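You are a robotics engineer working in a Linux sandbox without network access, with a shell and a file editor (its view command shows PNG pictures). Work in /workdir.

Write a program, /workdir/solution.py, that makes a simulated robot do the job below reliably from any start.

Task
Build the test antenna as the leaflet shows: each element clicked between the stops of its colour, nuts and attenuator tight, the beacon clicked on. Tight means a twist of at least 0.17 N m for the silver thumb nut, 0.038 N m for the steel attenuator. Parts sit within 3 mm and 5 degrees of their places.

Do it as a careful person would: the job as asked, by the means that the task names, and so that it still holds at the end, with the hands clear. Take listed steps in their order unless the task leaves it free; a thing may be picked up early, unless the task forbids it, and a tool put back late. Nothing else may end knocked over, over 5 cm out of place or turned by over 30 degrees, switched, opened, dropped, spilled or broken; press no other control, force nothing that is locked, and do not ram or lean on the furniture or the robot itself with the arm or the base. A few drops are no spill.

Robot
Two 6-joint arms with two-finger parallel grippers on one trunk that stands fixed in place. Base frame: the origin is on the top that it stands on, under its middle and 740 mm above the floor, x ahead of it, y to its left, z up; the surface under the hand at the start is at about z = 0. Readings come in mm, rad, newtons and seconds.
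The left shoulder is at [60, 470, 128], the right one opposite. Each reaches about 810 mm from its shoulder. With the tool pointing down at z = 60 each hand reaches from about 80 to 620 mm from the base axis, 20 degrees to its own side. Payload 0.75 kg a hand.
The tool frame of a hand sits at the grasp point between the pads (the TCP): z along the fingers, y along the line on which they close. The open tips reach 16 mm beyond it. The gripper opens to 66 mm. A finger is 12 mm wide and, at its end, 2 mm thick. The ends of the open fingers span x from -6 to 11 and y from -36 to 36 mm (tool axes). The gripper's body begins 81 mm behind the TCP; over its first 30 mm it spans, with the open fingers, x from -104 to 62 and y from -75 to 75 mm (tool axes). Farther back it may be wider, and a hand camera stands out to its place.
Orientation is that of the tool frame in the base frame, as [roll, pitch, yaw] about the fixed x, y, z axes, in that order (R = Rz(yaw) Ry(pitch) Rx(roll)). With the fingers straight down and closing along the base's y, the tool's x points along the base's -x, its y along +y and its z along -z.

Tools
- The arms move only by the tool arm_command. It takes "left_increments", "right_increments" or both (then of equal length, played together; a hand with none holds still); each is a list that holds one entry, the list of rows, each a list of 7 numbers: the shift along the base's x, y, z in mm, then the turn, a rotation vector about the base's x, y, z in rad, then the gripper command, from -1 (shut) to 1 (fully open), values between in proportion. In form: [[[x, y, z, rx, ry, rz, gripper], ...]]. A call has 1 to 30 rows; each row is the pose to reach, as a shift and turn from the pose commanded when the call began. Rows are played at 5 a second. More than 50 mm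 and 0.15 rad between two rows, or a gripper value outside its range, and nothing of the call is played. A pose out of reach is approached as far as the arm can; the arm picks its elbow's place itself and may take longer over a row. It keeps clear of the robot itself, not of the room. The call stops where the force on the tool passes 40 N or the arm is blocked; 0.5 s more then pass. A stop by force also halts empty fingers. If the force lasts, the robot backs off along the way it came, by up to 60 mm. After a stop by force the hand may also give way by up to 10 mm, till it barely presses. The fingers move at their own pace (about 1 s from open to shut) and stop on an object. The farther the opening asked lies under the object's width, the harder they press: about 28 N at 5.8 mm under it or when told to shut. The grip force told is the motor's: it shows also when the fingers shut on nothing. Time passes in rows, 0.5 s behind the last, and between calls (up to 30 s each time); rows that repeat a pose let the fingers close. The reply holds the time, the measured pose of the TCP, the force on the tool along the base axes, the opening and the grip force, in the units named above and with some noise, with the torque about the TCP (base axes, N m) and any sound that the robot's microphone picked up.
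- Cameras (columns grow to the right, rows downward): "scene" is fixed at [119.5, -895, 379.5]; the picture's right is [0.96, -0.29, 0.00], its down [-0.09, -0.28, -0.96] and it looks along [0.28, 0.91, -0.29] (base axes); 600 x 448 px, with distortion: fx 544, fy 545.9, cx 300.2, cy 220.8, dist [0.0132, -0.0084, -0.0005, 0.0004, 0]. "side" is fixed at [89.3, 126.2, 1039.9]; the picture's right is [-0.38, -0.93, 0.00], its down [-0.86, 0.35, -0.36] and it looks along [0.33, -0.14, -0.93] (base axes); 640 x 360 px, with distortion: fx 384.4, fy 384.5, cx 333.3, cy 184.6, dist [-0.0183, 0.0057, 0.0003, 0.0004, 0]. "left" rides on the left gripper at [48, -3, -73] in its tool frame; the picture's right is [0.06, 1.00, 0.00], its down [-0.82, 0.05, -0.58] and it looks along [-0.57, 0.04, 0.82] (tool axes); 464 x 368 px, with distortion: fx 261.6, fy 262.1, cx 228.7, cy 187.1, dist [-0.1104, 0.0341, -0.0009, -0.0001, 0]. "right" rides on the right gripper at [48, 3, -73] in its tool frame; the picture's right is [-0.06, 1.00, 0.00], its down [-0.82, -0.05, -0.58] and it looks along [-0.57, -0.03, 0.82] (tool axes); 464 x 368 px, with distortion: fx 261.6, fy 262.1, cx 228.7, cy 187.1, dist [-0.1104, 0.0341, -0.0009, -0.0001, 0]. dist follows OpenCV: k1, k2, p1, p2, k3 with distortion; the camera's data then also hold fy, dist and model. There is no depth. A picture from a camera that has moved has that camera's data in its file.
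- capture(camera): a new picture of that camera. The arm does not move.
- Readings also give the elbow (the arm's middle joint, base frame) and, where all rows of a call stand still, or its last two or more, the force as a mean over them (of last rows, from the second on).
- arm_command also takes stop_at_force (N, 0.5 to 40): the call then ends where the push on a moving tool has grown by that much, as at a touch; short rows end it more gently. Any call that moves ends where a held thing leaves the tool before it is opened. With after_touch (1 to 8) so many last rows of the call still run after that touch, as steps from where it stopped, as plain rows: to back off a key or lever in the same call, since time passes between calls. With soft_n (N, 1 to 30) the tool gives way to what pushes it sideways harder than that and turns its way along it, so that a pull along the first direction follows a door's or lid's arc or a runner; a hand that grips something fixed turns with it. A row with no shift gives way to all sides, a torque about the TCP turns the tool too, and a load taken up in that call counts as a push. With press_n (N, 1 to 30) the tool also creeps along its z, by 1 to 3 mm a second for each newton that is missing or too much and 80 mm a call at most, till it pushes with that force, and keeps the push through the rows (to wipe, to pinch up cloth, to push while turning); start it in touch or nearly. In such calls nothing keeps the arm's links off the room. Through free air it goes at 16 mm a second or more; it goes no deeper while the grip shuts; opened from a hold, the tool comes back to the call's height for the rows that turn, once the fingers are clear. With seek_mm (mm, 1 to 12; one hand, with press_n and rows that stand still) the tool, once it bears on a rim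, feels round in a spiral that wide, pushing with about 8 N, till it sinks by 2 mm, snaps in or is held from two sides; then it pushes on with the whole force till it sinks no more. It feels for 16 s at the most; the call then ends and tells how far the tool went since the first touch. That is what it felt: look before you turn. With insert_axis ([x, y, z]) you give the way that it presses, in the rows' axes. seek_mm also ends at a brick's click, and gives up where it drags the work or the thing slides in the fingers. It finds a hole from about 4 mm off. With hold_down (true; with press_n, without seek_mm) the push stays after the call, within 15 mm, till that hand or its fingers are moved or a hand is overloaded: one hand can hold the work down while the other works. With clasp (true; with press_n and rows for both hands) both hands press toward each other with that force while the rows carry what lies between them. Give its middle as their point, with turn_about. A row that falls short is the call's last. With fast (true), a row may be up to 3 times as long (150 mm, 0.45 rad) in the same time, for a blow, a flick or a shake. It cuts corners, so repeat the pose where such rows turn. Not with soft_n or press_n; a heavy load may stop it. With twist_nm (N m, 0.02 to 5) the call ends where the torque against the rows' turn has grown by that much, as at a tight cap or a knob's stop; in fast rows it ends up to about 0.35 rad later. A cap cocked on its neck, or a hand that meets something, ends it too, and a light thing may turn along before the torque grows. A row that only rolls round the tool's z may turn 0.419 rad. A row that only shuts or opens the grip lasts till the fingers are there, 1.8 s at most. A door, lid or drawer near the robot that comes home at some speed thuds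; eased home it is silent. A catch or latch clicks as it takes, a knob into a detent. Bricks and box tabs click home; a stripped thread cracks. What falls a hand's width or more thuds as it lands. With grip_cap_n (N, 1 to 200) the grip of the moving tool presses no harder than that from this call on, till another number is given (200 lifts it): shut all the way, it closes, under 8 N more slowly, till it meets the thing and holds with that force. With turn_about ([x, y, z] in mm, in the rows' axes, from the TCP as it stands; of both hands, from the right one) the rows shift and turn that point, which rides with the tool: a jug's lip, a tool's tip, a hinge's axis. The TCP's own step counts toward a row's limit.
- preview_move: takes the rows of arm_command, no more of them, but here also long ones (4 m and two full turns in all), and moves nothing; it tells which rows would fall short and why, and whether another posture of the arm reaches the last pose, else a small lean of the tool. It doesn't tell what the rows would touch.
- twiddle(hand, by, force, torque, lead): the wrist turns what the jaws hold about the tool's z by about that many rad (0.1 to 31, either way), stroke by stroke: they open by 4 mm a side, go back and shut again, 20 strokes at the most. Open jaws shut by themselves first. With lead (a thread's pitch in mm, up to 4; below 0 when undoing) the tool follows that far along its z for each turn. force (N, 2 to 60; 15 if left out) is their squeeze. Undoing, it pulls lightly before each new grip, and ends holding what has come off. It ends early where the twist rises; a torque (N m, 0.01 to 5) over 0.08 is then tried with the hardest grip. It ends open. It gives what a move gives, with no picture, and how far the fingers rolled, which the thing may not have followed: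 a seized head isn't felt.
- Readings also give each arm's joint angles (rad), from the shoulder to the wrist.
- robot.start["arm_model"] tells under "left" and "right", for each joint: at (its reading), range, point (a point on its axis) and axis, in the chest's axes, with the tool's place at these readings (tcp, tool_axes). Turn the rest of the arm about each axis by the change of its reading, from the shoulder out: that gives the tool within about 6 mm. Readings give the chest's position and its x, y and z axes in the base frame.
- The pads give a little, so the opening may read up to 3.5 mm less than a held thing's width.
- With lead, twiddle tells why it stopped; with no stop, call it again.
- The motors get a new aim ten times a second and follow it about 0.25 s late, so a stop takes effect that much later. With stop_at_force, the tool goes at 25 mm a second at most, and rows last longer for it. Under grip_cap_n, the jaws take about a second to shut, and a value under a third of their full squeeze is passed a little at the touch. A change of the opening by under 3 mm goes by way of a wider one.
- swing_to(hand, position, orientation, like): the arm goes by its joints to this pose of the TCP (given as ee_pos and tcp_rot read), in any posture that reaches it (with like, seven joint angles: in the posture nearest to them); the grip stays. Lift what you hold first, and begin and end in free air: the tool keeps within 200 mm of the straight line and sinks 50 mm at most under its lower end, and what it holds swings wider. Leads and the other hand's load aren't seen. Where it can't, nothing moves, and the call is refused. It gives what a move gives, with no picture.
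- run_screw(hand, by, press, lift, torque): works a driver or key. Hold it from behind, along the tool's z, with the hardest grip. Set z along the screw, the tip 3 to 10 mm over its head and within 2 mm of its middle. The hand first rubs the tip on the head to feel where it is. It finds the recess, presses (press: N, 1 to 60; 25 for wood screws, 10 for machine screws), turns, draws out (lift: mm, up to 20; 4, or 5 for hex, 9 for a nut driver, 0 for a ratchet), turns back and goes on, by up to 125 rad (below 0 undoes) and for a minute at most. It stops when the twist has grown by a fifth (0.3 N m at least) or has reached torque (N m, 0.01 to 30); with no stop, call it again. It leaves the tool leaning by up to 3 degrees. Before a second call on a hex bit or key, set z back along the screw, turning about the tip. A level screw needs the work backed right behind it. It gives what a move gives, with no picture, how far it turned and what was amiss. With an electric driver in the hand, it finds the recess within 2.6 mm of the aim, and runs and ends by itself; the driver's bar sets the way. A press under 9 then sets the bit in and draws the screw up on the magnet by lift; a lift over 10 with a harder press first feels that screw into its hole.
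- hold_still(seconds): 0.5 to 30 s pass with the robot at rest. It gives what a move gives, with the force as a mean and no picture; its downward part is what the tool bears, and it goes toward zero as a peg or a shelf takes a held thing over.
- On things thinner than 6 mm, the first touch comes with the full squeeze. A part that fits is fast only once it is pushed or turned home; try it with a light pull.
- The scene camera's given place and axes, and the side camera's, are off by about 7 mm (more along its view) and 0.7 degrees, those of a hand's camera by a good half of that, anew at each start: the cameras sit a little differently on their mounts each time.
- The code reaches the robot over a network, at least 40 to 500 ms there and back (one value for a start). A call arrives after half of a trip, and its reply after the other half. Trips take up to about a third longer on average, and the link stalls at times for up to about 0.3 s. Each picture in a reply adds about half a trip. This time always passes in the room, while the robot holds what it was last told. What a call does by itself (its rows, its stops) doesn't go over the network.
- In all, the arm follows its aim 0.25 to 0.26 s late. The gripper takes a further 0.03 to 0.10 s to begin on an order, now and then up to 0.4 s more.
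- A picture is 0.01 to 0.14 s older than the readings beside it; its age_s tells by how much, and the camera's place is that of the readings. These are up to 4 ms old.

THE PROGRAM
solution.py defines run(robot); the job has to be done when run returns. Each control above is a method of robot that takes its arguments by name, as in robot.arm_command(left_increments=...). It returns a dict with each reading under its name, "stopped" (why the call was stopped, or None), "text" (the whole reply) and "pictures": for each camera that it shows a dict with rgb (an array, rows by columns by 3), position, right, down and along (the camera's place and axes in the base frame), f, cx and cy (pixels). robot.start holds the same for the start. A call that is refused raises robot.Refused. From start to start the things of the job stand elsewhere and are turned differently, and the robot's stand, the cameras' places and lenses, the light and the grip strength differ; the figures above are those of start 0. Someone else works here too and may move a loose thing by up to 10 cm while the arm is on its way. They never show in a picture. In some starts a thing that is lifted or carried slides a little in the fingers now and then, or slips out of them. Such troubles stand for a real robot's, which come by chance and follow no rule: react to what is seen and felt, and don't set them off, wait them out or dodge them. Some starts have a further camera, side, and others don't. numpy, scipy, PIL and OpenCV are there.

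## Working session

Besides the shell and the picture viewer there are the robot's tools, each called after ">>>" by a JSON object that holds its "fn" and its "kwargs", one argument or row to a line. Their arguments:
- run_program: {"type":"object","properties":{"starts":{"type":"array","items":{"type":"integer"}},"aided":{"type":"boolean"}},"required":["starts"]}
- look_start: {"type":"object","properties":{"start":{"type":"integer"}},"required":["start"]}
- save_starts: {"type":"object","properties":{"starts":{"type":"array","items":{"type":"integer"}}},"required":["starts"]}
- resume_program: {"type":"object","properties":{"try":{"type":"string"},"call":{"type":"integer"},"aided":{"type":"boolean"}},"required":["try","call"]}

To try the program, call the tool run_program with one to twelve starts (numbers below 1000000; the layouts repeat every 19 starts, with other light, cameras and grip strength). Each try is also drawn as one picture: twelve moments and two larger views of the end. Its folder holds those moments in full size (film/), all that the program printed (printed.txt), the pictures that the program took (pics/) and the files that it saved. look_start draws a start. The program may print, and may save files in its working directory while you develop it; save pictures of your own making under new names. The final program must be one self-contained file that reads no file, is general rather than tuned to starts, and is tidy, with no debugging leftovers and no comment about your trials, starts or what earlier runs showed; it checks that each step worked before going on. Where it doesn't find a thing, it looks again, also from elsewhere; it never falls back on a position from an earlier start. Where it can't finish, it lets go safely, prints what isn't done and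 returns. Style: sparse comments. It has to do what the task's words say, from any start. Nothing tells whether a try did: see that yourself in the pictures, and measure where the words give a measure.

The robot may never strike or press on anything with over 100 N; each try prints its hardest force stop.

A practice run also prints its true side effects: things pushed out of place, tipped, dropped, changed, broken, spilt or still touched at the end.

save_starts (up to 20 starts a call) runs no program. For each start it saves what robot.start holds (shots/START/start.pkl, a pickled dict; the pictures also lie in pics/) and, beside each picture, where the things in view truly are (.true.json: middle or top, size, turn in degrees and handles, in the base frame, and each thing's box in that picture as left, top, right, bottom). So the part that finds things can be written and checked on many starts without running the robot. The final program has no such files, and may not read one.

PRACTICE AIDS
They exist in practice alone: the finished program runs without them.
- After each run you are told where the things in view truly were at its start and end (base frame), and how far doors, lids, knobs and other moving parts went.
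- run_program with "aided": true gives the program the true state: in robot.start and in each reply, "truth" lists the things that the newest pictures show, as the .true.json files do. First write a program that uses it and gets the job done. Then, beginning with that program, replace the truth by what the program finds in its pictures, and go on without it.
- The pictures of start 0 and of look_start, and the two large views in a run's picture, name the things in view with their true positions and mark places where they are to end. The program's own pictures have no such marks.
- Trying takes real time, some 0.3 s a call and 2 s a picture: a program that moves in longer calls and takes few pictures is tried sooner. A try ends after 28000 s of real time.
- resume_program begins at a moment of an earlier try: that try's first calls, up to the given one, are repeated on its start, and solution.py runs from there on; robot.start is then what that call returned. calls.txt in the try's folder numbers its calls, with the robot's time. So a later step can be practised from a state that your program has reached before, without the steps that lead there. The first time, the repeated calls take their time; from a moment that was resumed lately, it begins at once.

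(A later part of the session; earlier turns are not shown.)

View /workdir/v/a.png

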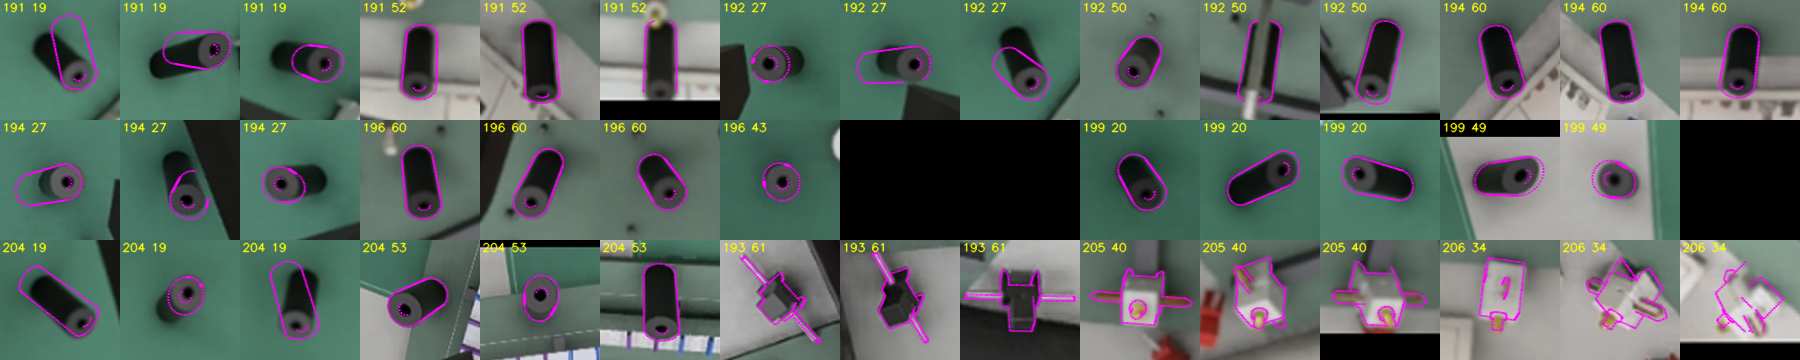

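```bash
cd /workdir && ls && wc -l src/*.py && cat src/10_geom.py src/20_shape.py src/25_kit.py
```

```text
P.json
armfit.py
armfit2.py
ba.py
band.py
bx.sh
cal0.py
cams0.pkl
cams1.pkl
dev.py
dev0.py
ex
exbase.py
fing.py
fit0.py
idn.py
idn2.py
kin0.py
mock.py
models.py
mont.py
ortho0.py
pics
plot.py
runs
shots
showlog.py
sl.py
solution.py
src
start0
t1.py
t2.py
t3.py
t4.py
t5.py
t6.py
t7.py
t8.py
tab.py
tab2.py
v
   97 src/10_geom.py
  108 src/20_shape.py
  100 src/25_kit.py
  141 src/30_view.py
  310 src/40_arm.py
  203 src/45_find.py
  175 src/50_scene.py
 1134 total
"""Builds the test antenna: posts, bushes, boom, nuts, elements, attenuator and beacon."""
import copy
import itertools

import cv2
import numpy as np
from scipy.spatial import ConvexHull
from scipy.spatial.transform import Rotation

cv2.setNumThreads(1)

# ---------------------------------------------------------------- geometry (mm, poses are 4 x 4)

EX, EY, EZ = np.eye(3)
DEG = np.pi / 180
DOWN = np.diag([-1.0, 1.0, -1.0])
norm = np.linalg.norm


def unit(v):
    v = np.asarray(v, float)
    return v / (norm(v, axis=-1, keepdims=True) + 1e-12)


def skew(v):
    return np.array([[0, -v[2], v[1]], [v[2], 0, -v[0]], [-v[1], v[0], 0]])


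def rot(v):
    return cv2.Rodrigues(np.array(v, float))[0]


def rotvec(R):
    return Rotation.from_matrix(R[:3, :3]).as_rotvec()


def rx(deg):
    return rot(EX * deg * DEG)


def ry(deg):
    return rot(EY * deg * DEG)


def rz(deg):
    return rot(EZ * deg * DEG)


def angle(a, b):
    return np.arccos(np.clip(unit(a) @ unit(b), -1, 1)) / DEG


def onto(a, b):
    return rot(unit(np.cross(a, b)) * angle(a, b) * DEG)


def pose(p=(0, 0, 0), R=np.eye(3)):
    T = np.eye(4)
    T[:3, :3], T[:3, 3] = R, p
    return T


def inv(T):
    return pose(-T[:3, 3] @ T[:3, :3], T[:3, :3].T)


def at(T, P):
    return np.asarray(P, float) @ T[:3, :3].T + T[:3, 3]


def shifted(T, v):
    return pose(T[:3, 3] + v, T[:3, :3])


def turned(T, R, about):
    return pose(about + R @ (T[:3, 3] - about), R @ T[:3, :3])


def step(x):
    return pose(x[:3], rot(x[3:]))


def unstep(T):
    return np.r_[T[:3, 3], rotvec(T)]


def adjoint(T):
    A = np.zeros((6, 6))
    A[:3, :3] = A[3:, 3:] = T[:3, :3]
    A[:3, 3:] = skew(T[:3, 3]) @ T[:3, :3]
    return A


def spread(mm, deg):
    return np.diag(np.r_[np.ones(3) * mm, np.ones(3) * deg * DEG] ** 2)


# ---------------------------------------------------------------- solids

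FAR = 30.0


def box(x, y, z):
    sides = [(-s, s) if np.isscalar(s) else s for s in (x, y, z)]
    return np.array(list(itertools.product(*sides)), float)


def lathe(*profile, n=20):
    a = (np.arange(n) + 0.5) * 2 * np.pi / n
    k = 2 / (1 + np.cos(np.pi / n)) if n > 6 else 1
    return np.concatenate([np.c_[k * r * np.cos(a), k * r * np.sin(a), np.full(n, z)] for r, z in profile])


def drum(r, z0, z1, n=20):
    return lathe((r, z0), (r, z1), n=n)


def slab(x, y, z, r):
    return np.concatenate([drum(r, *z, n=16) + c for c in box(x - r, y - r, (0,))])


class Shape:
    """A union of convex solids, each given as (vertices, material), with points along its edges and faces."""

    def __init__(self, solids, spacing=2.0):
        self.solids = [v for v, _ in solids]
        self.material = np.array([MATERIALS.index(m) for _, m in solids])
        planes, edges, faces = [], [], []
        rng = np.random.default_rng(0)
        for k, V in enumerate(self.solids):
            hull = ConvexHull(V)
            eq = hull.equations
            planes.append(eq[np.unique(eq.round(4) + 0.0, axis=0, return_index=True)[1]])
            gap = min(spacing, max(1.5, np.ptp(V, axis=0).max() / 15))
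            for i, m in itertools.product(range(len(eq)), range(3)):
                j = hull.neighbors[i, m]
                if j > i and eq[i, :3] @ eq[j, :3] < 0.9999:
                    a, b = V[np.delete(hull.simplices[i], m)]
                    n = max(1, round(norm(b - a) / gap)) if norm(b - a) > 0.5 else 0
                    edges += [[*(a + (b - a) * (s + 0.5) / n), *((b - a) / n), *eq[i, :3], *eq[j, :3], k]
                              for s in range(n)]
            tri = V[hull.simplices]
            area = norm(np.cross(tri[:, 1] - tri[:, 0], tri[:, 2] - tri[:, 0]), axis=1) / 2
            i = rng.choice(len(tri), int(area.sum() / (1.6 * spacing) ** 2) + 1, p=area / area.sum())
            points = np.einsum("nk,nkd->nd", rng.dirichlet([1, 1, 1], len(i)), tri[i])
            faces.append(np.c_[points, eq[i, :3], np.full(len(i), k)])
        self.first = np.cumsum([0] + [len(p) for p in planes[:-1]])
        self.planes = np.concatenate(planes).astype("f4")
        E, F = np.array(edges), np.concatenate(faces)
        E = E[self.real(E[:, :3], E[:, 6:9], E[:, 9:12], E[:, 12].astype(int))]
        F = F[self.distance(F[:, :3] + 0.02 * F[:, 3:6]) > 0]
        self.points, self.along, self.n1, self.n2 = np.split(E[:, :12], 4, axis=1)
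        self.owner = E[:, 12].astype(int)
        self.sharp = (self.n1 * self.n2).sum(1) < 0.8
        self.skin, self.skin_normal, self.skin_material = F[:, :3], F[:, 3:6], self.material[F[:, 6].astype(int)]
        V = np.concatenate(self.solids)
        self.hull = V[ConvexHull(V).vertices]
        self.middle, self.half = (V.max(0) + V.min(0)) / 2, np.ptp(V, axis=0) / 2
        self.radius = norm(V - self.middle, axis=1).max()
        V = np.r_[self.hull, V, self.points]
        self.probes = V[np.unique((V / 3).round(), axis=0, return_index=True)[1]]

    def distances(self, P):
        return np.maximum.reduceat(P.astype("f4") @ self.planes[:, :3].T + self.planes[:, 3], self.first, axis=-1)

    def distance(self, P):
        return self.distances(P).min(-1)

    def nearest(self, P):
        return self.distance(P[np.all(abs(P - self.middle) < self.half + FAR, axis=1)]).min(initial=FAR)

    def real(self, P, n1, n2, owner):
        """Drops edges that are buried or lie in a flat face of one material."""
        same = self.material[None] == self.material[owner, None]
        a, b = [((self.distances(P + 0.3 * unit(m - n * (m * n).sum(1)[:, None]) - 0.01 * n) < 0) & same).any(1)
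                for m, n in ((n1, n2), (n2, n1))]
        return (a == b) & (self.distance(P + 0.03 * (n1 + n2) + 0.0) > -0.1) & np.any(
            [self.distance(P + 0.03 * n - 0.01 * m) > 0 for m, n in ((n1, n2), (n2, n1))], axis=0)

    def hits(self, eye, P):
        """Where each solid is first met on the way from the eye (0) to each point (1)."""
        a = self.planes[:, :3] @ eye.astype("f4") + self.planes[:, 3]
        b = self.planes[:, :3] @ (P - eye).astype("f4").T
        t = -a[:, None] / np.where(b == 0, 1e-9, b)
        enter = np.maximum.reduceat(np.where(b < 0, t, 0), self.first)
        leave = np.minimum.reduceat(np.where(b < 0, np.inf, t), self.first)
        return np.where(enter < leave - 1e-4, enter, np.inf)

    def hides(self, eye, P):
        return self.hits(eye, P).min(0, initial=np.inf) < 1 - 0.3 / norm(P - eye, axis=1)

    def facing(self, eye):
        f1, f2 = [((eye - self.points) * n).sum(1) > 0 for n in (self.n1, self.n2)]
        i = np.flatnonzero((f1 != f2) | (f1 & self.sharp))
        return i, (f1 != f2)[i]


def apart(a, A, b, B):
    """The distance between two placed shapes, or somewhat less, and FAR at the most."""
    C = inv(B) @ A
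    if norm(at(C, a.middle) - b.middle) > a.radius + b.radius + FAR:
        return FAR
    return min(b.nearest(at(C, a.probes)), a.nearest(at(inv(C), b.probes)))


# ---------------------------------------------------------------- the kit, in the bench's frame

# Per material: range of log brightness, log(R/G), log(B/G), spread along and across that hue.
COLOURS = {
    "table": (-0.5, 0.3, 0.01, -0.03, 0.05, 0.05), "board": (-0.7, -0.15, -0.16, -0.1, 0.05, 0.04),
    "mat": (-0.7, -0.15, -0.43, -0.15, 0.1, 0.05), "dark": (-1.9, -0.6, 0.0, 0.01, 0.06, 0.05),
    "paper": (-0.1, 0.6, 0.02, -0.04, 0.04, 0.04), "hole": (-2.8, -0.5, 0.01, 0.0, 0.2, 0.2),
    "metal": (-0.8, 0.6, -0.04, -0.02, 0.1, 0.05), "steel": (-0.85, 0.6, -0.02, -0.11, 0.08, 0.08),
    "gold": (-0.9, 0.5, 0.13, -0.6, 0.22, 0.07), "copper": (-0.8, 0.5, 0.35, -0.38, 0.22, 0.1),
    "black": (-2.6, -0.85, -0.04, -0.04, 0.12, 0.06), "white": (-0.6, 0.6, 0.0, -0.04, 0.05, 0.06),
    "cream": (-0.75, 0.6, -0.01, -0.06, 0.07, 0.06), "brown": (-1.5, -0.2, 0.33, -0.28, 0.13, 0.08),
    "red": (-1.0, 0.5, 0.95, -0.1, 0.3, 0.1), "orange": (-0.75, 0.5, 0.5, -0.75, 0.27, 0.12),
    "yellow": (-0.6, 0.6, 0.12, -1.1, 0.38, 0.08), "green": (-1.0, 0.3, -0.78, -0.57, 0.3, 0.07),
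    "blue": (-1.0, 0.4, -0.53, 0.5, 0.23, 0.11), "purple": (-1.2, 0.3, 0.39, 0.62, 0.23, 0.1),
    "teal": (-1.2, 0.1, -0.7, 0.0, 0.22, 0.06),
}
MATERIALS = list(COLOURS)
PALETTE = np.array(list(COLOURS.values()), "f4")

# Per element: the middle of its stops along the boom, and its length.
ELEMENTS = {"white": (-102.2, 62), "black": (-138.2, 68), "brown": (-64, 55), "red": (-30, 54), "orange": (4, 53),
            "yellow": (38, 52), "green": (72, 51), "blue": (106, 50), "purple": (140.1, 49)}
BASE_X, BASE_TOP, STUD_Y, STUD_TOP, BOARD_TOP = 365.6, 21.5, 176.2, 103.8, 8.0
LEG, BOOM_SIDE, SIDE_WALL = 9.6, 15.0, 710.0


def bench():
    arrow = (BASE_TOP - 1, BASE_TOP + 0.2)
    S = [(slab(130, 380, (0, BOARD_TOP), 10) + [355, 0, 0], "board"),
         (slab(150, 243.7, (0, 0.3), 10) + [140.5, 98.5, 0], "mat"),
         (slab(27.8, 191.8, (BOARD_TOP, BASE_TOP), 4) + [BASE_X, 0, 0], "dark"),
         (box(4.4, (-72, 0.1), arrow) + [357.3, 0, 0], "yellow"),
         (np.r_[box(13.2, (-72,), arrow), box((0,), (-98,), arrow)] + [357.3, 0, 0], "yellow"),
         (box((0, 2), 203.1, (0, 330)) @ ry(30).T + [526.1, 0, 8.5], "paper")]
    for s in (-1, 1):
        stud = [BASE_X, s * STUD_Y, 0]
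        S += [(box(112.7, 7, (BOARD_TOP, 17.4)) + [361.1, s * 320.3, 0], "dark"),
              (box(16.8, 3.7, (BOARD_TOP, 15)) + [273, s * 120.1, 0], "dark"),
              (drum(2.9, BASE_TOP, 90.5, 12) + stud, "steel"),
              (lathe((2.9, 90.5), (2.9, STUD_TOP - 2), (1.4, STUD_TOP), n=12) + stud, "metal")]
        S += [(drum(2.5, BOARD_TOP, 15, 12) + [x, s * y, 0], "dark")
              for x, y in ((295, 236), (360, 236), (425, 236), (450, 60))]
        for t in (-1, 1):
            S += [(box((t * 27.8, t * 34.5), (s * 178, s * 198.5), (BOARD_TOP, 12.5)) + [BASE_X, 0, 0], "dark"),
                  (box((t * 14, t * 34.5), (s * 191.8, s * 198.5), (BOARD_TOP, 12.5)) + [BASE_X, 0, 0], "dark")]
    return Shape(S, 7)


def saddle(half, colour):
    legs = [np.r_[box(half, (s * 7.7, s * 11.3), (4, LEG)), box(half, (s * 10, s * 11.3), (0,))] for s in (-1, 1)]
    return [(solid, colour) for solid in [box(half, 11.3, (LEG, 16.6))] + legs]


def parts():
    S = {colour: saddle(6.8, colour) + [(box(6.8, 6.8, (16.6, 32)), colour),
                                        (drum(1.3, -n / 2, n / 2, 12) @ rx(90).T + [0, 0, 14.3], "metal")]
         for colour, (_, n) in ELEMENTS.items()}
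    S["white"] = saddle(10.9, "white") + [
        (box(10.9, 10, (16.6, 30)), "white"), (drum(4.6, 30, 32.6, 12), "gold"), (drum(2.9, 32.6, 39, 12), "gold"),
        (np.r_[box(1, 27, (15.5, 23.5)), box(1, 31, (19.5,))], "copper")]
    S["post"] = [(drum(9.9, 0, 46), "black"), (drum(3.4, -0.1, 46.1, 12), "hole")]
    S["bush"] = [(drum(12, 0, 12, 28), "cream"), (drum(3.4, -0.1, 12.1, 12), "hole")]
    S["nut"] = [(drum(12.3, 3.7, 14, 28), "metal"), (drum(7, 0, 3.7, 12), "metal"), (drum(3.2, -0.1, 14.1, 12), "hole")]
    S["attenuator"] = [(drum(6.8, 0, 25.7), "steel"), (drum(6.9, 13.5, 20.9), "red"), (drum(2.7, 25.7, 34, 12), "gold")]
    S["beacon"] = [(drum(10.7, 10, 35.1), "teal"), (drum(6.2, 0, 10), "gold")]
    S["boom"] = [(box(190, 7.5, (0, BOOM_SIDE)), "metal")]
    for s in (-1, 1):
        S["boom"] += [(drum(3.7, -0.1, BOOM_SIDE + 0.1, 12) + [s * STUD_Y, 0, 0], "hole")]
        S["boom"] += [(box(1.3, 7.5, (BOOM_SIDE, 18.2)) + [x + s * (13 if colour == "white" else 9), 0, 0], colour)
                      for colour, (x, _) in ELEMENTS.items()]
    return {kind: Shape(solids, 3 if kind == "boom" else 1.5) for kind, solids in S.items()}


def finger(s, *depths):
    return np.concatenate([box((-1.4 - 0.358 * d, 8.63 + 0.206 * d), (s * 0.099 * d, s * (1.43 + 0.42 * d)), (15.9 - d,))
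                           for d in depths])


BENCH, SHAPES = bench(), parts()
TABLE = Shape([(box((-47, 760), 720, (-30, 0)), "table")], 100)
# The tray, the bin and its heap, the leaflet's prop, the wall.
FURNITURE = Shape([(v, "dark") for v in (
    np.r_[box((208, 608), (398, 670), (0, 52)), box((230, 590), (430, 640), (76,))],
    box((208, 736), (-720, -391), (0, 80)),
    np.r_[box((250, 700), (-680, -425), (80,)), box((300, 660), (-600, -500), (185,))],
    np.r_[box((535, 745), 205, (0,)), box((695,), 205, (290,))], box((747, 760), 720, (0, 600)))], 12)
MAST = Shape([(drum(44, 0, 45, 12), "dark"), (drum(42, 45, 85, 12), "dark"),
              (np.r_[lathe((19, 80), n=8), lathe((19, 600), n=8) - 120 * EX], "dark")], 12)
STAND = Shape([(drum(113, 0, 22, 12), "black"), (drum(66, 22, 300, 12), "black")], 12)

TIP = np.array([3.6, 0, 15.9])
FINGERS = {s: Shape([(finger(s, 0, 50), "black")]) for s in (-1, 1)}
JAW = Shape([(np.r_[finger(1, 0, 56), box((-28, 29), (7, 29), (-74, -56))], "black")], 4)
JAW_SLICES = [finger(1, d, d + 15) for d in range(0, 90, 15)] + [box((0, 26), (5, 26), (-70, -44))]
# The fingers' rail, the camera, the bracket opposite, the wrist.
PALM = Shape([(v, "black") for v in (
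    box((-38, 30), 78, (-101, -72)), box((30, 63), 14, (-91, -71)),
    np.r_[box((-118, -38), 34, (-136, -112)), box((-112, -96), 34, (-93,))], drum(38, -225, -101, 8))], 10)
```

```bash
cd /workdir && cat src/30_view.py src/40_arm.py
```

```text
# ---------------------------------------------------------------- pictures


def tones(rgb):
    """Log brightness and two log colour ratios."""
    L = np.log(rgb + np.float32(0.06))
    return np.stack([np.log(rgb.max(-1) + np.float32(0.06)), L[..., 0] - L[..., 1], L[..., 2] - L[..., 1]], -1)


def likeness(tone, material):
    lo, hi, a, b, along, across = np.moveaxis(PALETTE[material], -1, 0)
    size = np.hypot(a, b) + 1e-6
    da, db = tone[..., 1] - a, tone[..., 2] - b
    off = np.maximum(np.maximum(lo - tone[..., 0], tone[..., 0] - hi), 0) / 0.15
    d = off ** 2 + ((da * a + db * b) / size / along) ** 2 + ((db * a - da * b) / size / across) ** 2
    return 1 / (1 + (d / 3) ** 2)


def sample(image, uv):
    flat = np.clip(uv, -9, 9999).astype("f4").reshape(-1, 2)
    rows = np.pad(flat, ((0, 1024 - len(flat) % 1024), (0, 0))).reshape(-1, 1024, 2)
    out = cv2.remap(image, rows, None, cv2.INTER_LINEAR, borderMode=cv2.BORDER_REPLICATE)
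    return out.reshape((-1,) + image.shape[2:])[:len(flat)].reshape(uv.shape[:-1] + image.shape[2:])


class View:
    """A picture, its camera's pose T, and what is known to stand in the way."""

    def __init__(self, picture, T, white):
        self.raw, self.T = picture["rgb"], T
        self.focal = np.array([picture["f"], picture.get("fy", picture["f"])])
        self.middle = np.array([picture["cx"], picture["cy"]])
        self.dist = np.array(picture.get("dist", np.zeros(5)), float)
        self.free = np.zeros(self.raw.shape[:2], np.uint8)
        self.free[3:-3, 3:-3] = 1
        self.screens, self.traces = [], {}
        self.balance(white)

    def balance(self, white):
        rgb = self.raw.astype("f4")
        burnt = np.clip((rgb.min(-1, keepdims=True) - 215) / 35, 0, 1)
        rgb /= np.float32(white)
        self.rgb = rgb + burnt * (rgb.mean(-1, keepdims=True) - rgb)

    def project(self, X):
        z = np.maximum(X[..., 2], 1)
        x, y = np.clip(X[..., 0] / z, -2, 2), np.clip(X[..., 1] / z, -2, 2)
        k1, k2, p1, p2 = self.dist[:4]
        r = x * x + y * y
        k = 1 + r * (k1 + k2 * r) + 2 * (p1 * y + p2 * x)
        return np.stack([x * k + p2 * r, y * k + p1 * r], -1) * self.focal + self.middle

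    def pixel(self, P):
        return self.project(at(inv(self.T), P))

    def rays(self, uv):
        xy = ((np.array(uv, float) - self.middle) / self.focal).reshape(-1, 1, 2)
        xy = cv2.undistortPoints(xy, np.eye(3), self.dist)[:, 0]
        return unit(np.c_[xy, np.ones(len(xy))]) @ self.T[:3, :3].T

    def ground(self, uv, z):
        d = self.rays(uv)
        return self.T[:3, 3] + d * ((z - self.T[2, 3]) / np.minimum(d[:, 2], -0.01))[:, None]

    def sees(self, P):
        ok = sample(self.free, self.pixel(P)) > 0
        for shape, T in self.screens:
            Ti = inv(T)
            ok[ok] = ~shape.hides(at(Ti, self.T[:3, 3]), at(Ti, P[ok]))
        return ok

    def outline(self, shape, T):
        """The visible edge points: index, whether on a solid's outline, pixel, outward normal, length."""
        C = inv(self.T) @ T
        eye = inv(C)[:3, 3]
        i, rim = shape.facing(eye)
        ok = self.sees(at(T, shape.points[i]))
        ok[ok] = ~shape.hides(eye, shape.points[i[ok]])
        i, rim = i[ok], rim[ok]
        P = shape.points[i]
        uv, ahead, out = self.project(at(C, [P, P + 0.1 * shape.along[i], P + 0.1 * (shape.n1[i] + shape.n2[i])]))
        normal = unit(ahead - uv)[:, ::-1] * [1, -1]
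        normal *= np.where(((out - uv) * normal).sum(1) < 0, -1, 1)[:, None]
        return i, rim, uv, normal, 10 * norm(ahead - uv, axis=1)

    def match(self, shape, T, reach):
        """For each edge point: the best edges nearby (offset, strength) and how it shifts with the pose."""
        i, rim, uv, normal, length = self.outline(shape, T)
        stride = 0.5 if reach < 6 else 1.0
        pad, half = int(2 / stride), int(1 / stride)
        s = np.arange(-int(reach / stride) - pad, int(reach / stride) + pad + 1) * stride
        line = uv[:, None] + s[:, None] * normal[:, None]
        side = (normal[:, ::-1] * [1, -1] * np.clip(length / 3, 0.5, 2)[:, None])[:, None]
        rgb = sample(self.rgb, np.stack([line - side, line, line + side])).mean(0)
        like = likeness(tones(rgb), shape.material[shape.owner[i], None])
        slope = norm(np.roll(rgb, -half, 1) - np.roll(rgb, half, 1), axis=2)
        before, after = np.roll(slope, 1, 1), np.roll(slope, -1, 1)
        inner = np.maximum(np.roll(like, pad, 1), np.roll(like, half, 1))
        outer = np.roll(like, -pad, 1)
        contrast = slope / np.sqrt(rgb.mean(2) + 0.15)
        strength = contrast ** 2 / (contrast ** 2 + 0.07 ** 2) * (0.1 + 0.9 * inner)
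        strength *= np.where(rim[:, None], 1 - 0.6 * outer, 0.1 + 0.6 * outer)
        strength *= (slope > before) & (slope >= after) & (abs(s) <= reach) & (sample(self.free, line) > 0)
        offset = s + 0.5 * stride * (after - before) / np.maximum(2 * slope - before - after, 1e-6)
        best = np.argsort(-strength, 1)[:, :3]
        strength, offset = np.take_along_axis(strength, best, 1), np.take_along_axis(offset, best, 1)
        P = shape.points[i]
        moved = self.project(at(inv(self.T) @ T, P + 0.1 * np.eye(3)[:, None]))
        g = 10 * ((moved - uv) * normal).sum(2).T
        return dict(index=i, offset=np.where(strength > 0, offset, 99), strength=strength, rim=rim,
                    weight=np.minimum(length, 6) / 6, J=np.c_[g, np.cross(P, g)])


def assign(m, shift, sigma):
    r = m["offset"] - shift[:, None]
    w = m["strength"] * np.exp(-0.5 * (r / sigma) ** 2)
    total = w.sum(1)
    return (w * r).sum(1) / (total + 1e-9), m["weight"] * total / (total + 0.25)


def fit(views, shape, T0, cov, reaches=(8, 3), start=None):
    """Fits a shape's pose to the edges in the views; cov is that of T0, in its own axes.

    Gives the pose, the information gained, and the share of the outline that was found."""
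    prior = np.linalg.inv(cov)
    T = T0 if start is None else start
    for reach in reaches:
        found = [v.match(shape, T, reach) for v in views]
        m = {key: np.concatenate([f[key] for f in found]) for key in found[0]}
        J, x, off = m["J"], np.zeros(6), unstep(inv(T0) @ T)
        for sigma in np.geomspace(reach / 2, max(0.6, reach / 8), 6):
            r, w = assign(m, J @ x, sigma)
            w = w / (0.8 * sigma) ** 2
            gained = J.T * w @ J
            x += np.linalg.solve(gained + prior, J.T @ (w * r) - prior @ (off + x))
        T = T @ step(x)
    hit = (m["strength"] * np.exp(-0.5 * (m["offset"] - (J @ x)[:, None]) ** 2)).max(1, initial=0)
    w = m["weight"] * np.where(m["rim"], 1, 0.3)
    return T, gained, float(np.minimum(hit / 0.4, 1) @ w / (w.sum() + 1))


# ---------------------------------------------------------------- an arm

UPPER, FORE, HAND = np.array([59.5, 0, 300.0]), 300.0, 199.9
LOWEST = np.array([-2.9, -1.2, 0.42, -1.5, 0.35, -2.98])
HIGHEST = np.array([2.9, 1.19, 2.7, 1.5, 2.13, 2.98])
JITTER = np.array([0.06, 0.14, 0.22, 0.09, 0.13, 0.09]) * DEG
SHOULDER, ROLL = np.eye(6)[[1, 5]]
OPEN = 66.0


class Trouble(Exception):
    pass


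class Arm:
    """Kinematics, calibrated from the hand's pictures, and moves that allow for the joints' friction.

    cal holds the offsets of the joints, of the camera on its mount, and of the arm's foot on the bench."""

    def __init__(self, robot, name):
        self.robot, self.name = robot, name
        self.side = 1 if name == "left" else -1
        self.shoulder = np.add(robot.start["arm_model"][name]["point"][1], robot.start["chest position"])
        self.read(robot.start)
        picture = robot.start["pictures"][name]
        axes = np.c_[picture["right"], picture["down"], picture["along"]]
        self.given_mount = step(unstep(inv(self.chain(self.q)[2]) @ pose(picture["position"], axes)))
        self.adopt(np.zeros(18))
        self.info = np.diag(np.r_[np.array([1, 1, 1, 3, 3, 3]) * DEG, [5] * 3, [0.5 * DEG] * 3,
                                  40, 200, 5, [0.5 * DEG] * 2, 3 * DEG] ** -2)
        self.white = np.full(3, 185.0)
        self.trim = np.zeros(12)
        self.doubt = np.diag(np.tile(JITTER, 3) ** 2 / 2)
        self.restart(8.0)
        self.opening = OPEN
        self.held, self.hold, self.heard, self.parked = None, None, "", False

    def adopt(self, cal):
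        self.cal = cal
        self.mount = self.given_mount @ step(cal[6:12])
        self.foot = pose(self.shoulder) @ step(cal[12:]) @ pose(-self.shoulder)
        behind = (SIDE_WALL - 70 - at(self.foot, self.shoulder)[1]) / UPPER[2]
        self.lowest = np.where(SHOULDER, np.clip(-behind, -0.7, -0.18), LOWEST)

    def read(self, reply):
        self.reply = reply
        R = Rotation.from_euler("xyz", reply[self.name + "_tcp_rot"]).as_matrix()
        self.q = self.angles(pose(reply[self.name + "_ee_pos"], R))
        self.gap = reply[self.name + "_finger_gap"]
        self.force = np.array(reply[self.name + "_contact_force"], float)
        return reply

    def chain(self, q):
        """Points on the joints' axes, the axes, and the tool's pose, as the robot reckons them."""
        s, q = -self.side, q / DEG
        R1 = rz(s * q[0]) @ ry(q[1])
        R2 = R1 @ ry(q[2])
        R4 = R2 @ rz(s * q[3]) @ ry(q[4])
        elbow = self.shoulder + R1 @ UPPER
        wrist = elbow + FORE * R2[:, 2]
        return (np.array([self.shoulder, self.shoulder, elbow, wrist, wrist, wrist]),
                np.array([s * EZ, R1[:, 1], R1[:, 1], s * R2[:, 2], R4[:, 1], s * R4[:, 2]]),
                pose(wrist + HAND * R4[:, 2], R4 @ rz(s * q[5])))

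    def angles(self, T):
        s, upper, bend = -self.side, norm(UPPER), np.arctan2(UPPER[0], UPPER[2])
        w = T[:3, 3] - HAND * T[:3, 2] - self.shoulder
        waist = np.arctan2(w[1], w[0])
        e = np.arccos(np.clip((w @ w - upper ** 2 - FORE ** 2) / (2 * upper * FORE), -1, 1))
        lean = np.arctan2(np.hypot(w[0], w[1]), w[2]) - np.arctan2(FORE * np.sin(e), upper + FORE * np.cos(e))
        M = (rot(waist * EZ) @ rot((lean + e) * EY)).T @ T[:3, :3]
        return np.array([s * waist, lean - bend, e + bend, s * np.arctan2(M[1, 2], M[0, 2]),
                         np.arccos(np.clip(M[2, 2], -1, 1)), s * np.arctan2(M[2, 1], -M[2, 0])])

    def tool(self, q=None):
        return self.foot @ self.chain((self.q if q is None else q) + self.cal[:6])[2]

    def joints(self, T):
        return self.angles(inv(self.foot) @ T) - self.cal[:6]

    def reaches(self, T):
        q = self.joints(T)
        return bool(np.all((self.lowest < q) & (q < HIGHEST)))

    def jacobian(self, point, q=None):
        origins, axes, _ = self.chain((self.q if q is None else q) + self.cal[:6])
        axes = axes @ self.foot[:3, :3].T
        return np.r_[np.cross(axes, point - at(self.foot, origins)).T, axes.T]

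    # ---- moves

    def lag(self, q):
        """The middle and half width of the band within which a command leaves each joint at rest."""
        origins, axes, T = self.chain(q)
        load = np.zeros(6)
        for kg, middle, n in ((0.8, 0.3 * origins[1] + 0.7 * origins[2], 2),
                              (0.85, 0.4 * origins[2] + 0.6 * origins[3], 3), (0.9, at(T, [-12, 0, -125]), 5)):
            load[:n] -= 9.81e-3 * kg * np.cross(axes[:n], middle - origins[:n])[:, 2]
        band = DEG * ([0.16, 0.53, 0.03, 0.15, 0.23, 0.25] + abs(load) * [0, 0.08, 0.13, 0.25, 0.4, 0])
        return self.trim[:6] - 0.15 * DEG * load, np.clip(band + self.trim[6:], 0.5 * band, 2 * band)

    def aim(self, q, push):
        middle, band = self.lag(q)
        return self.chain(q + middle + band * push)[2]

    def restart(self, mm=2.0):
        self.command = self.aim(self.q, 0)
        self.doubt[12:] = self.doubt[:, 12:] = 0
        self.doubt[12:, 12:] = spread(mm, mm / 4)

    def learn(self, before, push):
        """A Kalman update of the bands and of the commanded pose, from where the joints came to rest."""
        moved = self.q - before
        far = min(abs(moved[:5]).max(), 0.5)
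        way = np.sign(push) * (abs(push) > 0.75) * (abs(moved) > 0.1 * DEG)
        middle, band = self.lag(self.q)
        rest = self.q + middle + way * band
        T = self.chain(rest)[2]
        back = np.linalg.pinv(self.jacobian(self.tool(rest)[:3, 3], rest))
        miss = back @ np.r_[self.command[:3, 3] - T[:3, 3], rotvec(self.command @ inv(T))]
        self.doubt += np.diag(np.r_[(0.02 + 2 * far) * JITTER ** 2, 0.1 * far * JITTER ** 2, np.zeros(6)])
        H, i = np.c_[np.eye(6), np.diag(way), back], way != 0
        noise = (back @ spread(0.6, 0.1) @ back.T + np.diag(0.3 * JITTER ** 2)) * (1 + 20 * far)
        gain = self.doubt @ H[i].T @ np.linalg.inv((H @ self.doubt @ H.T + noise)[i][:, i])
        x = gain @ miss[i]
        self.doubt -= gain @ H[i] @ self.doubt
        self.trim += x[:12]
        self.command = pose(self.command[:3, 3] - x[12:15], rot(-x[15:]) @ self.command[:3, :3])

    def play(self, path, opening=None, push=None, touching=False, **options):
        """Plays joint angles row by row, leaving idle joints to their friction. Tells of a stop while touching."""
        self.opening = self.opening if opening is None else opening
        grip = float(np.clip(2 * self.opening / OPEN - 1, -1, 1))
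        before, q, way, aim, rows = self.q, self.q, np.zeros(6), self.command, []
        stride = 3 if options.get("fast") else 1
        for goal in path:
            way = np.clip(way + (goal - q) / (0.1 * DEG), -1, 1) if push is None else push
            new = self.aim(goal, way)
            shift, turn = new[:3, 3] - aim[:3, 3], rotvec(new @ inv(aim))
            n = int(max(norm(shift) / 49, norm(turn) / 0.145) / stride) + 1
            rows += [pose(aim[:3, 3] + shift * k / n, rot(turn * k / n) @ aim[:3, :3]) for k in range(1, n + 1)]
            q, aim = goal, new
        while rows:
            steps = []
            while rows and len(steps) < 30 and (not steps or norm(steps[-1][3:6]) < 2.65):
                T = rows.pop(0)
                steps.append(np.r_[T[:3, 3] - self.command[:3, 3], rotvec(T @ inv(self.command)), grip].tolist())
            self.read(self.robot.arm_command(**{self.name + "_increments": [steps]}, **options))
            self.command = T
            self.heard += str(self.reply.get("heard") or "")
            stop = self.reply["stopped"]
            if stop:
                self.read(self.robot.hold_still(seconds=0.5))
                self.restart()
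                if not touching or "left the tool" in stop:
                    raise Trouble(stop)
                return stop
        if not touching:
            if norm((self.tool() - self.tool(q))[:3, 3]) > 15:
                raise Trouble("the hand fell short of its aim")
            self.learn(before, way)
        return None

    def between(self, a, b, pace=35.0):
        """Joint angles from a to b, at most pace mm apart."""
        T = [self.tool(a + (b - a) * t) for t in np.linspace(0, 1, 4)]
        n = 3 * max(max(norm(v[:3, 3] - u[:3, 3]) / pace, norm(rotvec(v @ inv(u))) / 0.125) for u, v in zip(T, T[1:]))
        return list(np.linspace(a, b, int(n) + 2)[1:])

    def straight(self, A, B, pace=20.0):
        shift, turn = B[:3, 3] - A[:3, 3], rotvec(B @ inv(A))
        n = int(max(norm(shift) / pace, norm(turn) / 0.125)) + 1
        return [self.joints(pose(A[:3, 3] + shift * k / n, rot(turn * k / n) @ A[:3, :3])) for k in range(1, n + 1)]

    def line(self, T, pace=20.0, **options):
        return self.play(self.straight(self.tool(), T, pace), **options)

    def grip(self, opening, **options):
        return self.play([self.q], opening, touching=True, **options)

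    def roll(self, to, pace=0.42, **options):
        goal = self.q + ROLL * (to - self.q[5])
        path = np.linspace(self.q, goal, int(abs(to - self.q[5]) / pace) + 2)[1:]
        return self.play(path, touching=True, fast=pace > 0.14, **options)

    def settle(self, T, point=TIP, mm=(0.5, 0.5, 1.2), deg=(1, 1, 1), tries=5, **options):
        """Corrects until a point of the tool is where the pose T has it, with as few joints as will do."""
        tolerance = np.r_[mm, np.array(deg) * DEG]
        for attempt in range(tries + 1):
            now = self.tool()
            error = np.r_[at(T, point) - at(now, point), rotvec(T @ inv(now))] / tolerance
            if abs(error).max() < 1 or attempt == tries:
                return abs(error).max()
            J = self.jacobian(at(now, point)) / tolerance[:, None]
            middle, band = self.lag(self.q)
            was, choices = (self.angles(self.command) - self.q - middle) / band, []
            for free in list(itertools.product((1, 0), repeat=6))[:-1]:
                dq = np.linalg.lstsq(J * free, error, rcond=None)[0] * free
                push = np.where(dq == 0, was, np.sign(dq) * np.clip(np.sign(dq) * was, 0.8, 2))
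                stir = abs(dq + (push - was) * band) @ [500, 500, 400, 215, 215, 60]
                choices.append((stir + 0.1 * sum(free) + 8 * np.sum((J @ dq - error) ** 4), *dq, *push))
            dq, push = np.reshape(min(choices)[1:], (2, 6))
            self.play([self.q + dq], push=push, **options)

    # ---- pictures

    def look(self):
        picture = self.robot.capture(camera=self.name)["pictures"][self.name]
        view = View(picture, None, self.white)
        view.q, view.gap = self.q, self.gap
        self.pose_view(view)
        return view

    def pose_view(self, view, margin=3):
        view.tool = self.tool(view.q)
        view.T = view.tool @ self.mount
        view.free[3:-3, 3:-3] = 1
        for s, solid in itertools.product((-1, 1), JAW_SLICES):
            uv = view.pixel(at(view.tool, (solid + [0, view.gap / 2, 0]) * [1, s, 1]))
            outline = cv2.convexHull(uv.round().astype(np.int32))
            cv2.fillConvexPoly(view.free, outline, 0)
            cv2.polylines(view.free, [outline], True, 0, 2 * margin)

    def camera_jacobian(self, view):
        ahead = np.kron(np.eye(2), view.T[:3, :3].T)
        foot = adjoint(inv(view.T) @ self.foot @ pose(self.shoulder))
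        return np.c_[ahead @ self.jacobian(view.T[:3, 3], view.q), np.eye(6), foot]

    def calibrate(self, views, reaches, fingers=False):
        """Refines cal so that the bench, and the fingers if asked, fit the edges in the views."""
        start = self.cal
        for reach in reaches:
            terms = []
            for view in views:
                J = self.camera_jacobian(view)
                terms.append((view.match(BENCH, np.eye(4), reach), -adjoint(view.T), J))
                if fingers:
                    view.free[3:-3, 3:-3] = 1
                    for s, shape in FINGERS.items():
                        T = pose([0, s * view.gap / 2, 0])
                        m = view.match(shape, view.tool @ T, 2 * reach - 3)
                        m["weight"] *= m["rim"] & (shape.points[m["index"], 2] > -28)
                        terms.append((m, -adjoint(inv(T) @ self.mount), np.eye(6, 18, 6)))
            x = np.zeros(18)
            for sigma in np.geomspace(reach / 2, max(0.6, reach / 8), 5):
                info, pull = self.info.copy(), self.info @ (start - self.cal - x)
                for m, A, J in terms:
                    G = m["J"] @ A
                    r, w = assign(m, G @ (J @ x), sigma)
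                    H = G.T * w @ G / sigma ** 2
                    damped = J.T @ np.linalg.inv(np.eye(6) + H @ spread(0.25, 0.06))
                    info += damped @ H @ J
                    pull += damped @ (G.T @ (w * r)) / sigma ** 2
                x += np.linalg.solve(info, pull)
            self.adopt(self.cal + x)
            for view in views:
                self.pose_view(view, max(3, int(reach)))
        self.info = info

    def locate(self, views):
        """Finds the bench with no first guess: lays what is green in the views over its plan, then calibrates."""
        plan = np.zeros((300, 400), "f4")
        for solid, material in zip(BENCH.solids, BENCH.material):
            corners = cv2.convexHull((solid[:, 1::-1] / 4 + [200, 50]).round().astype(np.int32))
            cv2.fillConvexPoly(plan, corners, float(MATERIALS[material] in ("board", "mat")))
        rays, green, raw = [], [], []
        for view in views:
            self.pose_view(view, 25)
            v, u = np.nonzero(view.free[::9, ::9])
            raw.append(cv2.blur(view.raw, (5, 5))[9 * v, 9 * u] + 5.0)
            green.append(np.log(raw[-1]) @ [-1, 2, -1])
            rays.append(view.rays(9 * np.c_[u, v]) @ view.T[:3, :3])
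        raw, green = np.concatenate(raw), np.concatenate(green)
        green = np.clip((green - np.median(green[abs(green - 0.04) < 0.12]) - 0.06) / 0.12, 0, 1)
        scale = np.diag(self.info) ** -0.5

        def floor(z):
            self.adopt(z * scale)
            points = []
            for view, d in zip(views, rays):
                C = self.tool(view.q) @ self.mount
                d = d @ C[:3, :3].T
                points.append(C[:3, 3] + d * ((6 - C[2, 3]) / np.minimum(d[:, 2], -0.05))[:, None])
            return np.concatenate(points)

        def misfit(z, soft):
            return sample(soft, floor(z)[:, 1::-1] / 4 + [200, 50]) - green

        def descend(z, blurs):
            for blur in blurs:
                soft = cv2.GaussianBlur(plan, (0, 0), blur / 4)
                for _ in range(3):
                    J = np.stack([(misfit(z + e, soft) - misfit(z - e, soft)) / (2 * e.max())
                                  for e in np.diag(np.minimum(0.3, 3 / scale))], 1)
                    z = z - np.linalg.solve(J.T @ J + np.eye(18), J.T @ misfit(z, soft) + z)
            return np.sum(misfit(z, soft) ** 2) + z @ z, tuple(z)

        rough = min(descend(np.eye(18)[13] * y / scale, (25,)) for y in (-150, -50, 50, 150))[1]
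        P = floor(np.array(descend(np.array(rough), (14, 7))[1]))
        board = (green > 0.9) & (abs(P[:, 0] - 355) < 115) & (abs(P[:, 1]) < 365)
        if board.sum() < 100:
            raise Trouble("the bench is not in sight")
        raw = raw[board] - 5
        self.white = np.median(raw / raw[:, 1:2], axis=0) * np.median(raw[:, 1]) / [0.545, 0.65, 0.591]
        for view in views:
            view.balance(self.white)
            self.pose_view(view, 20)
        self.calibrate(views, (20, 12, 8, 5, 3), fingers=True)
```

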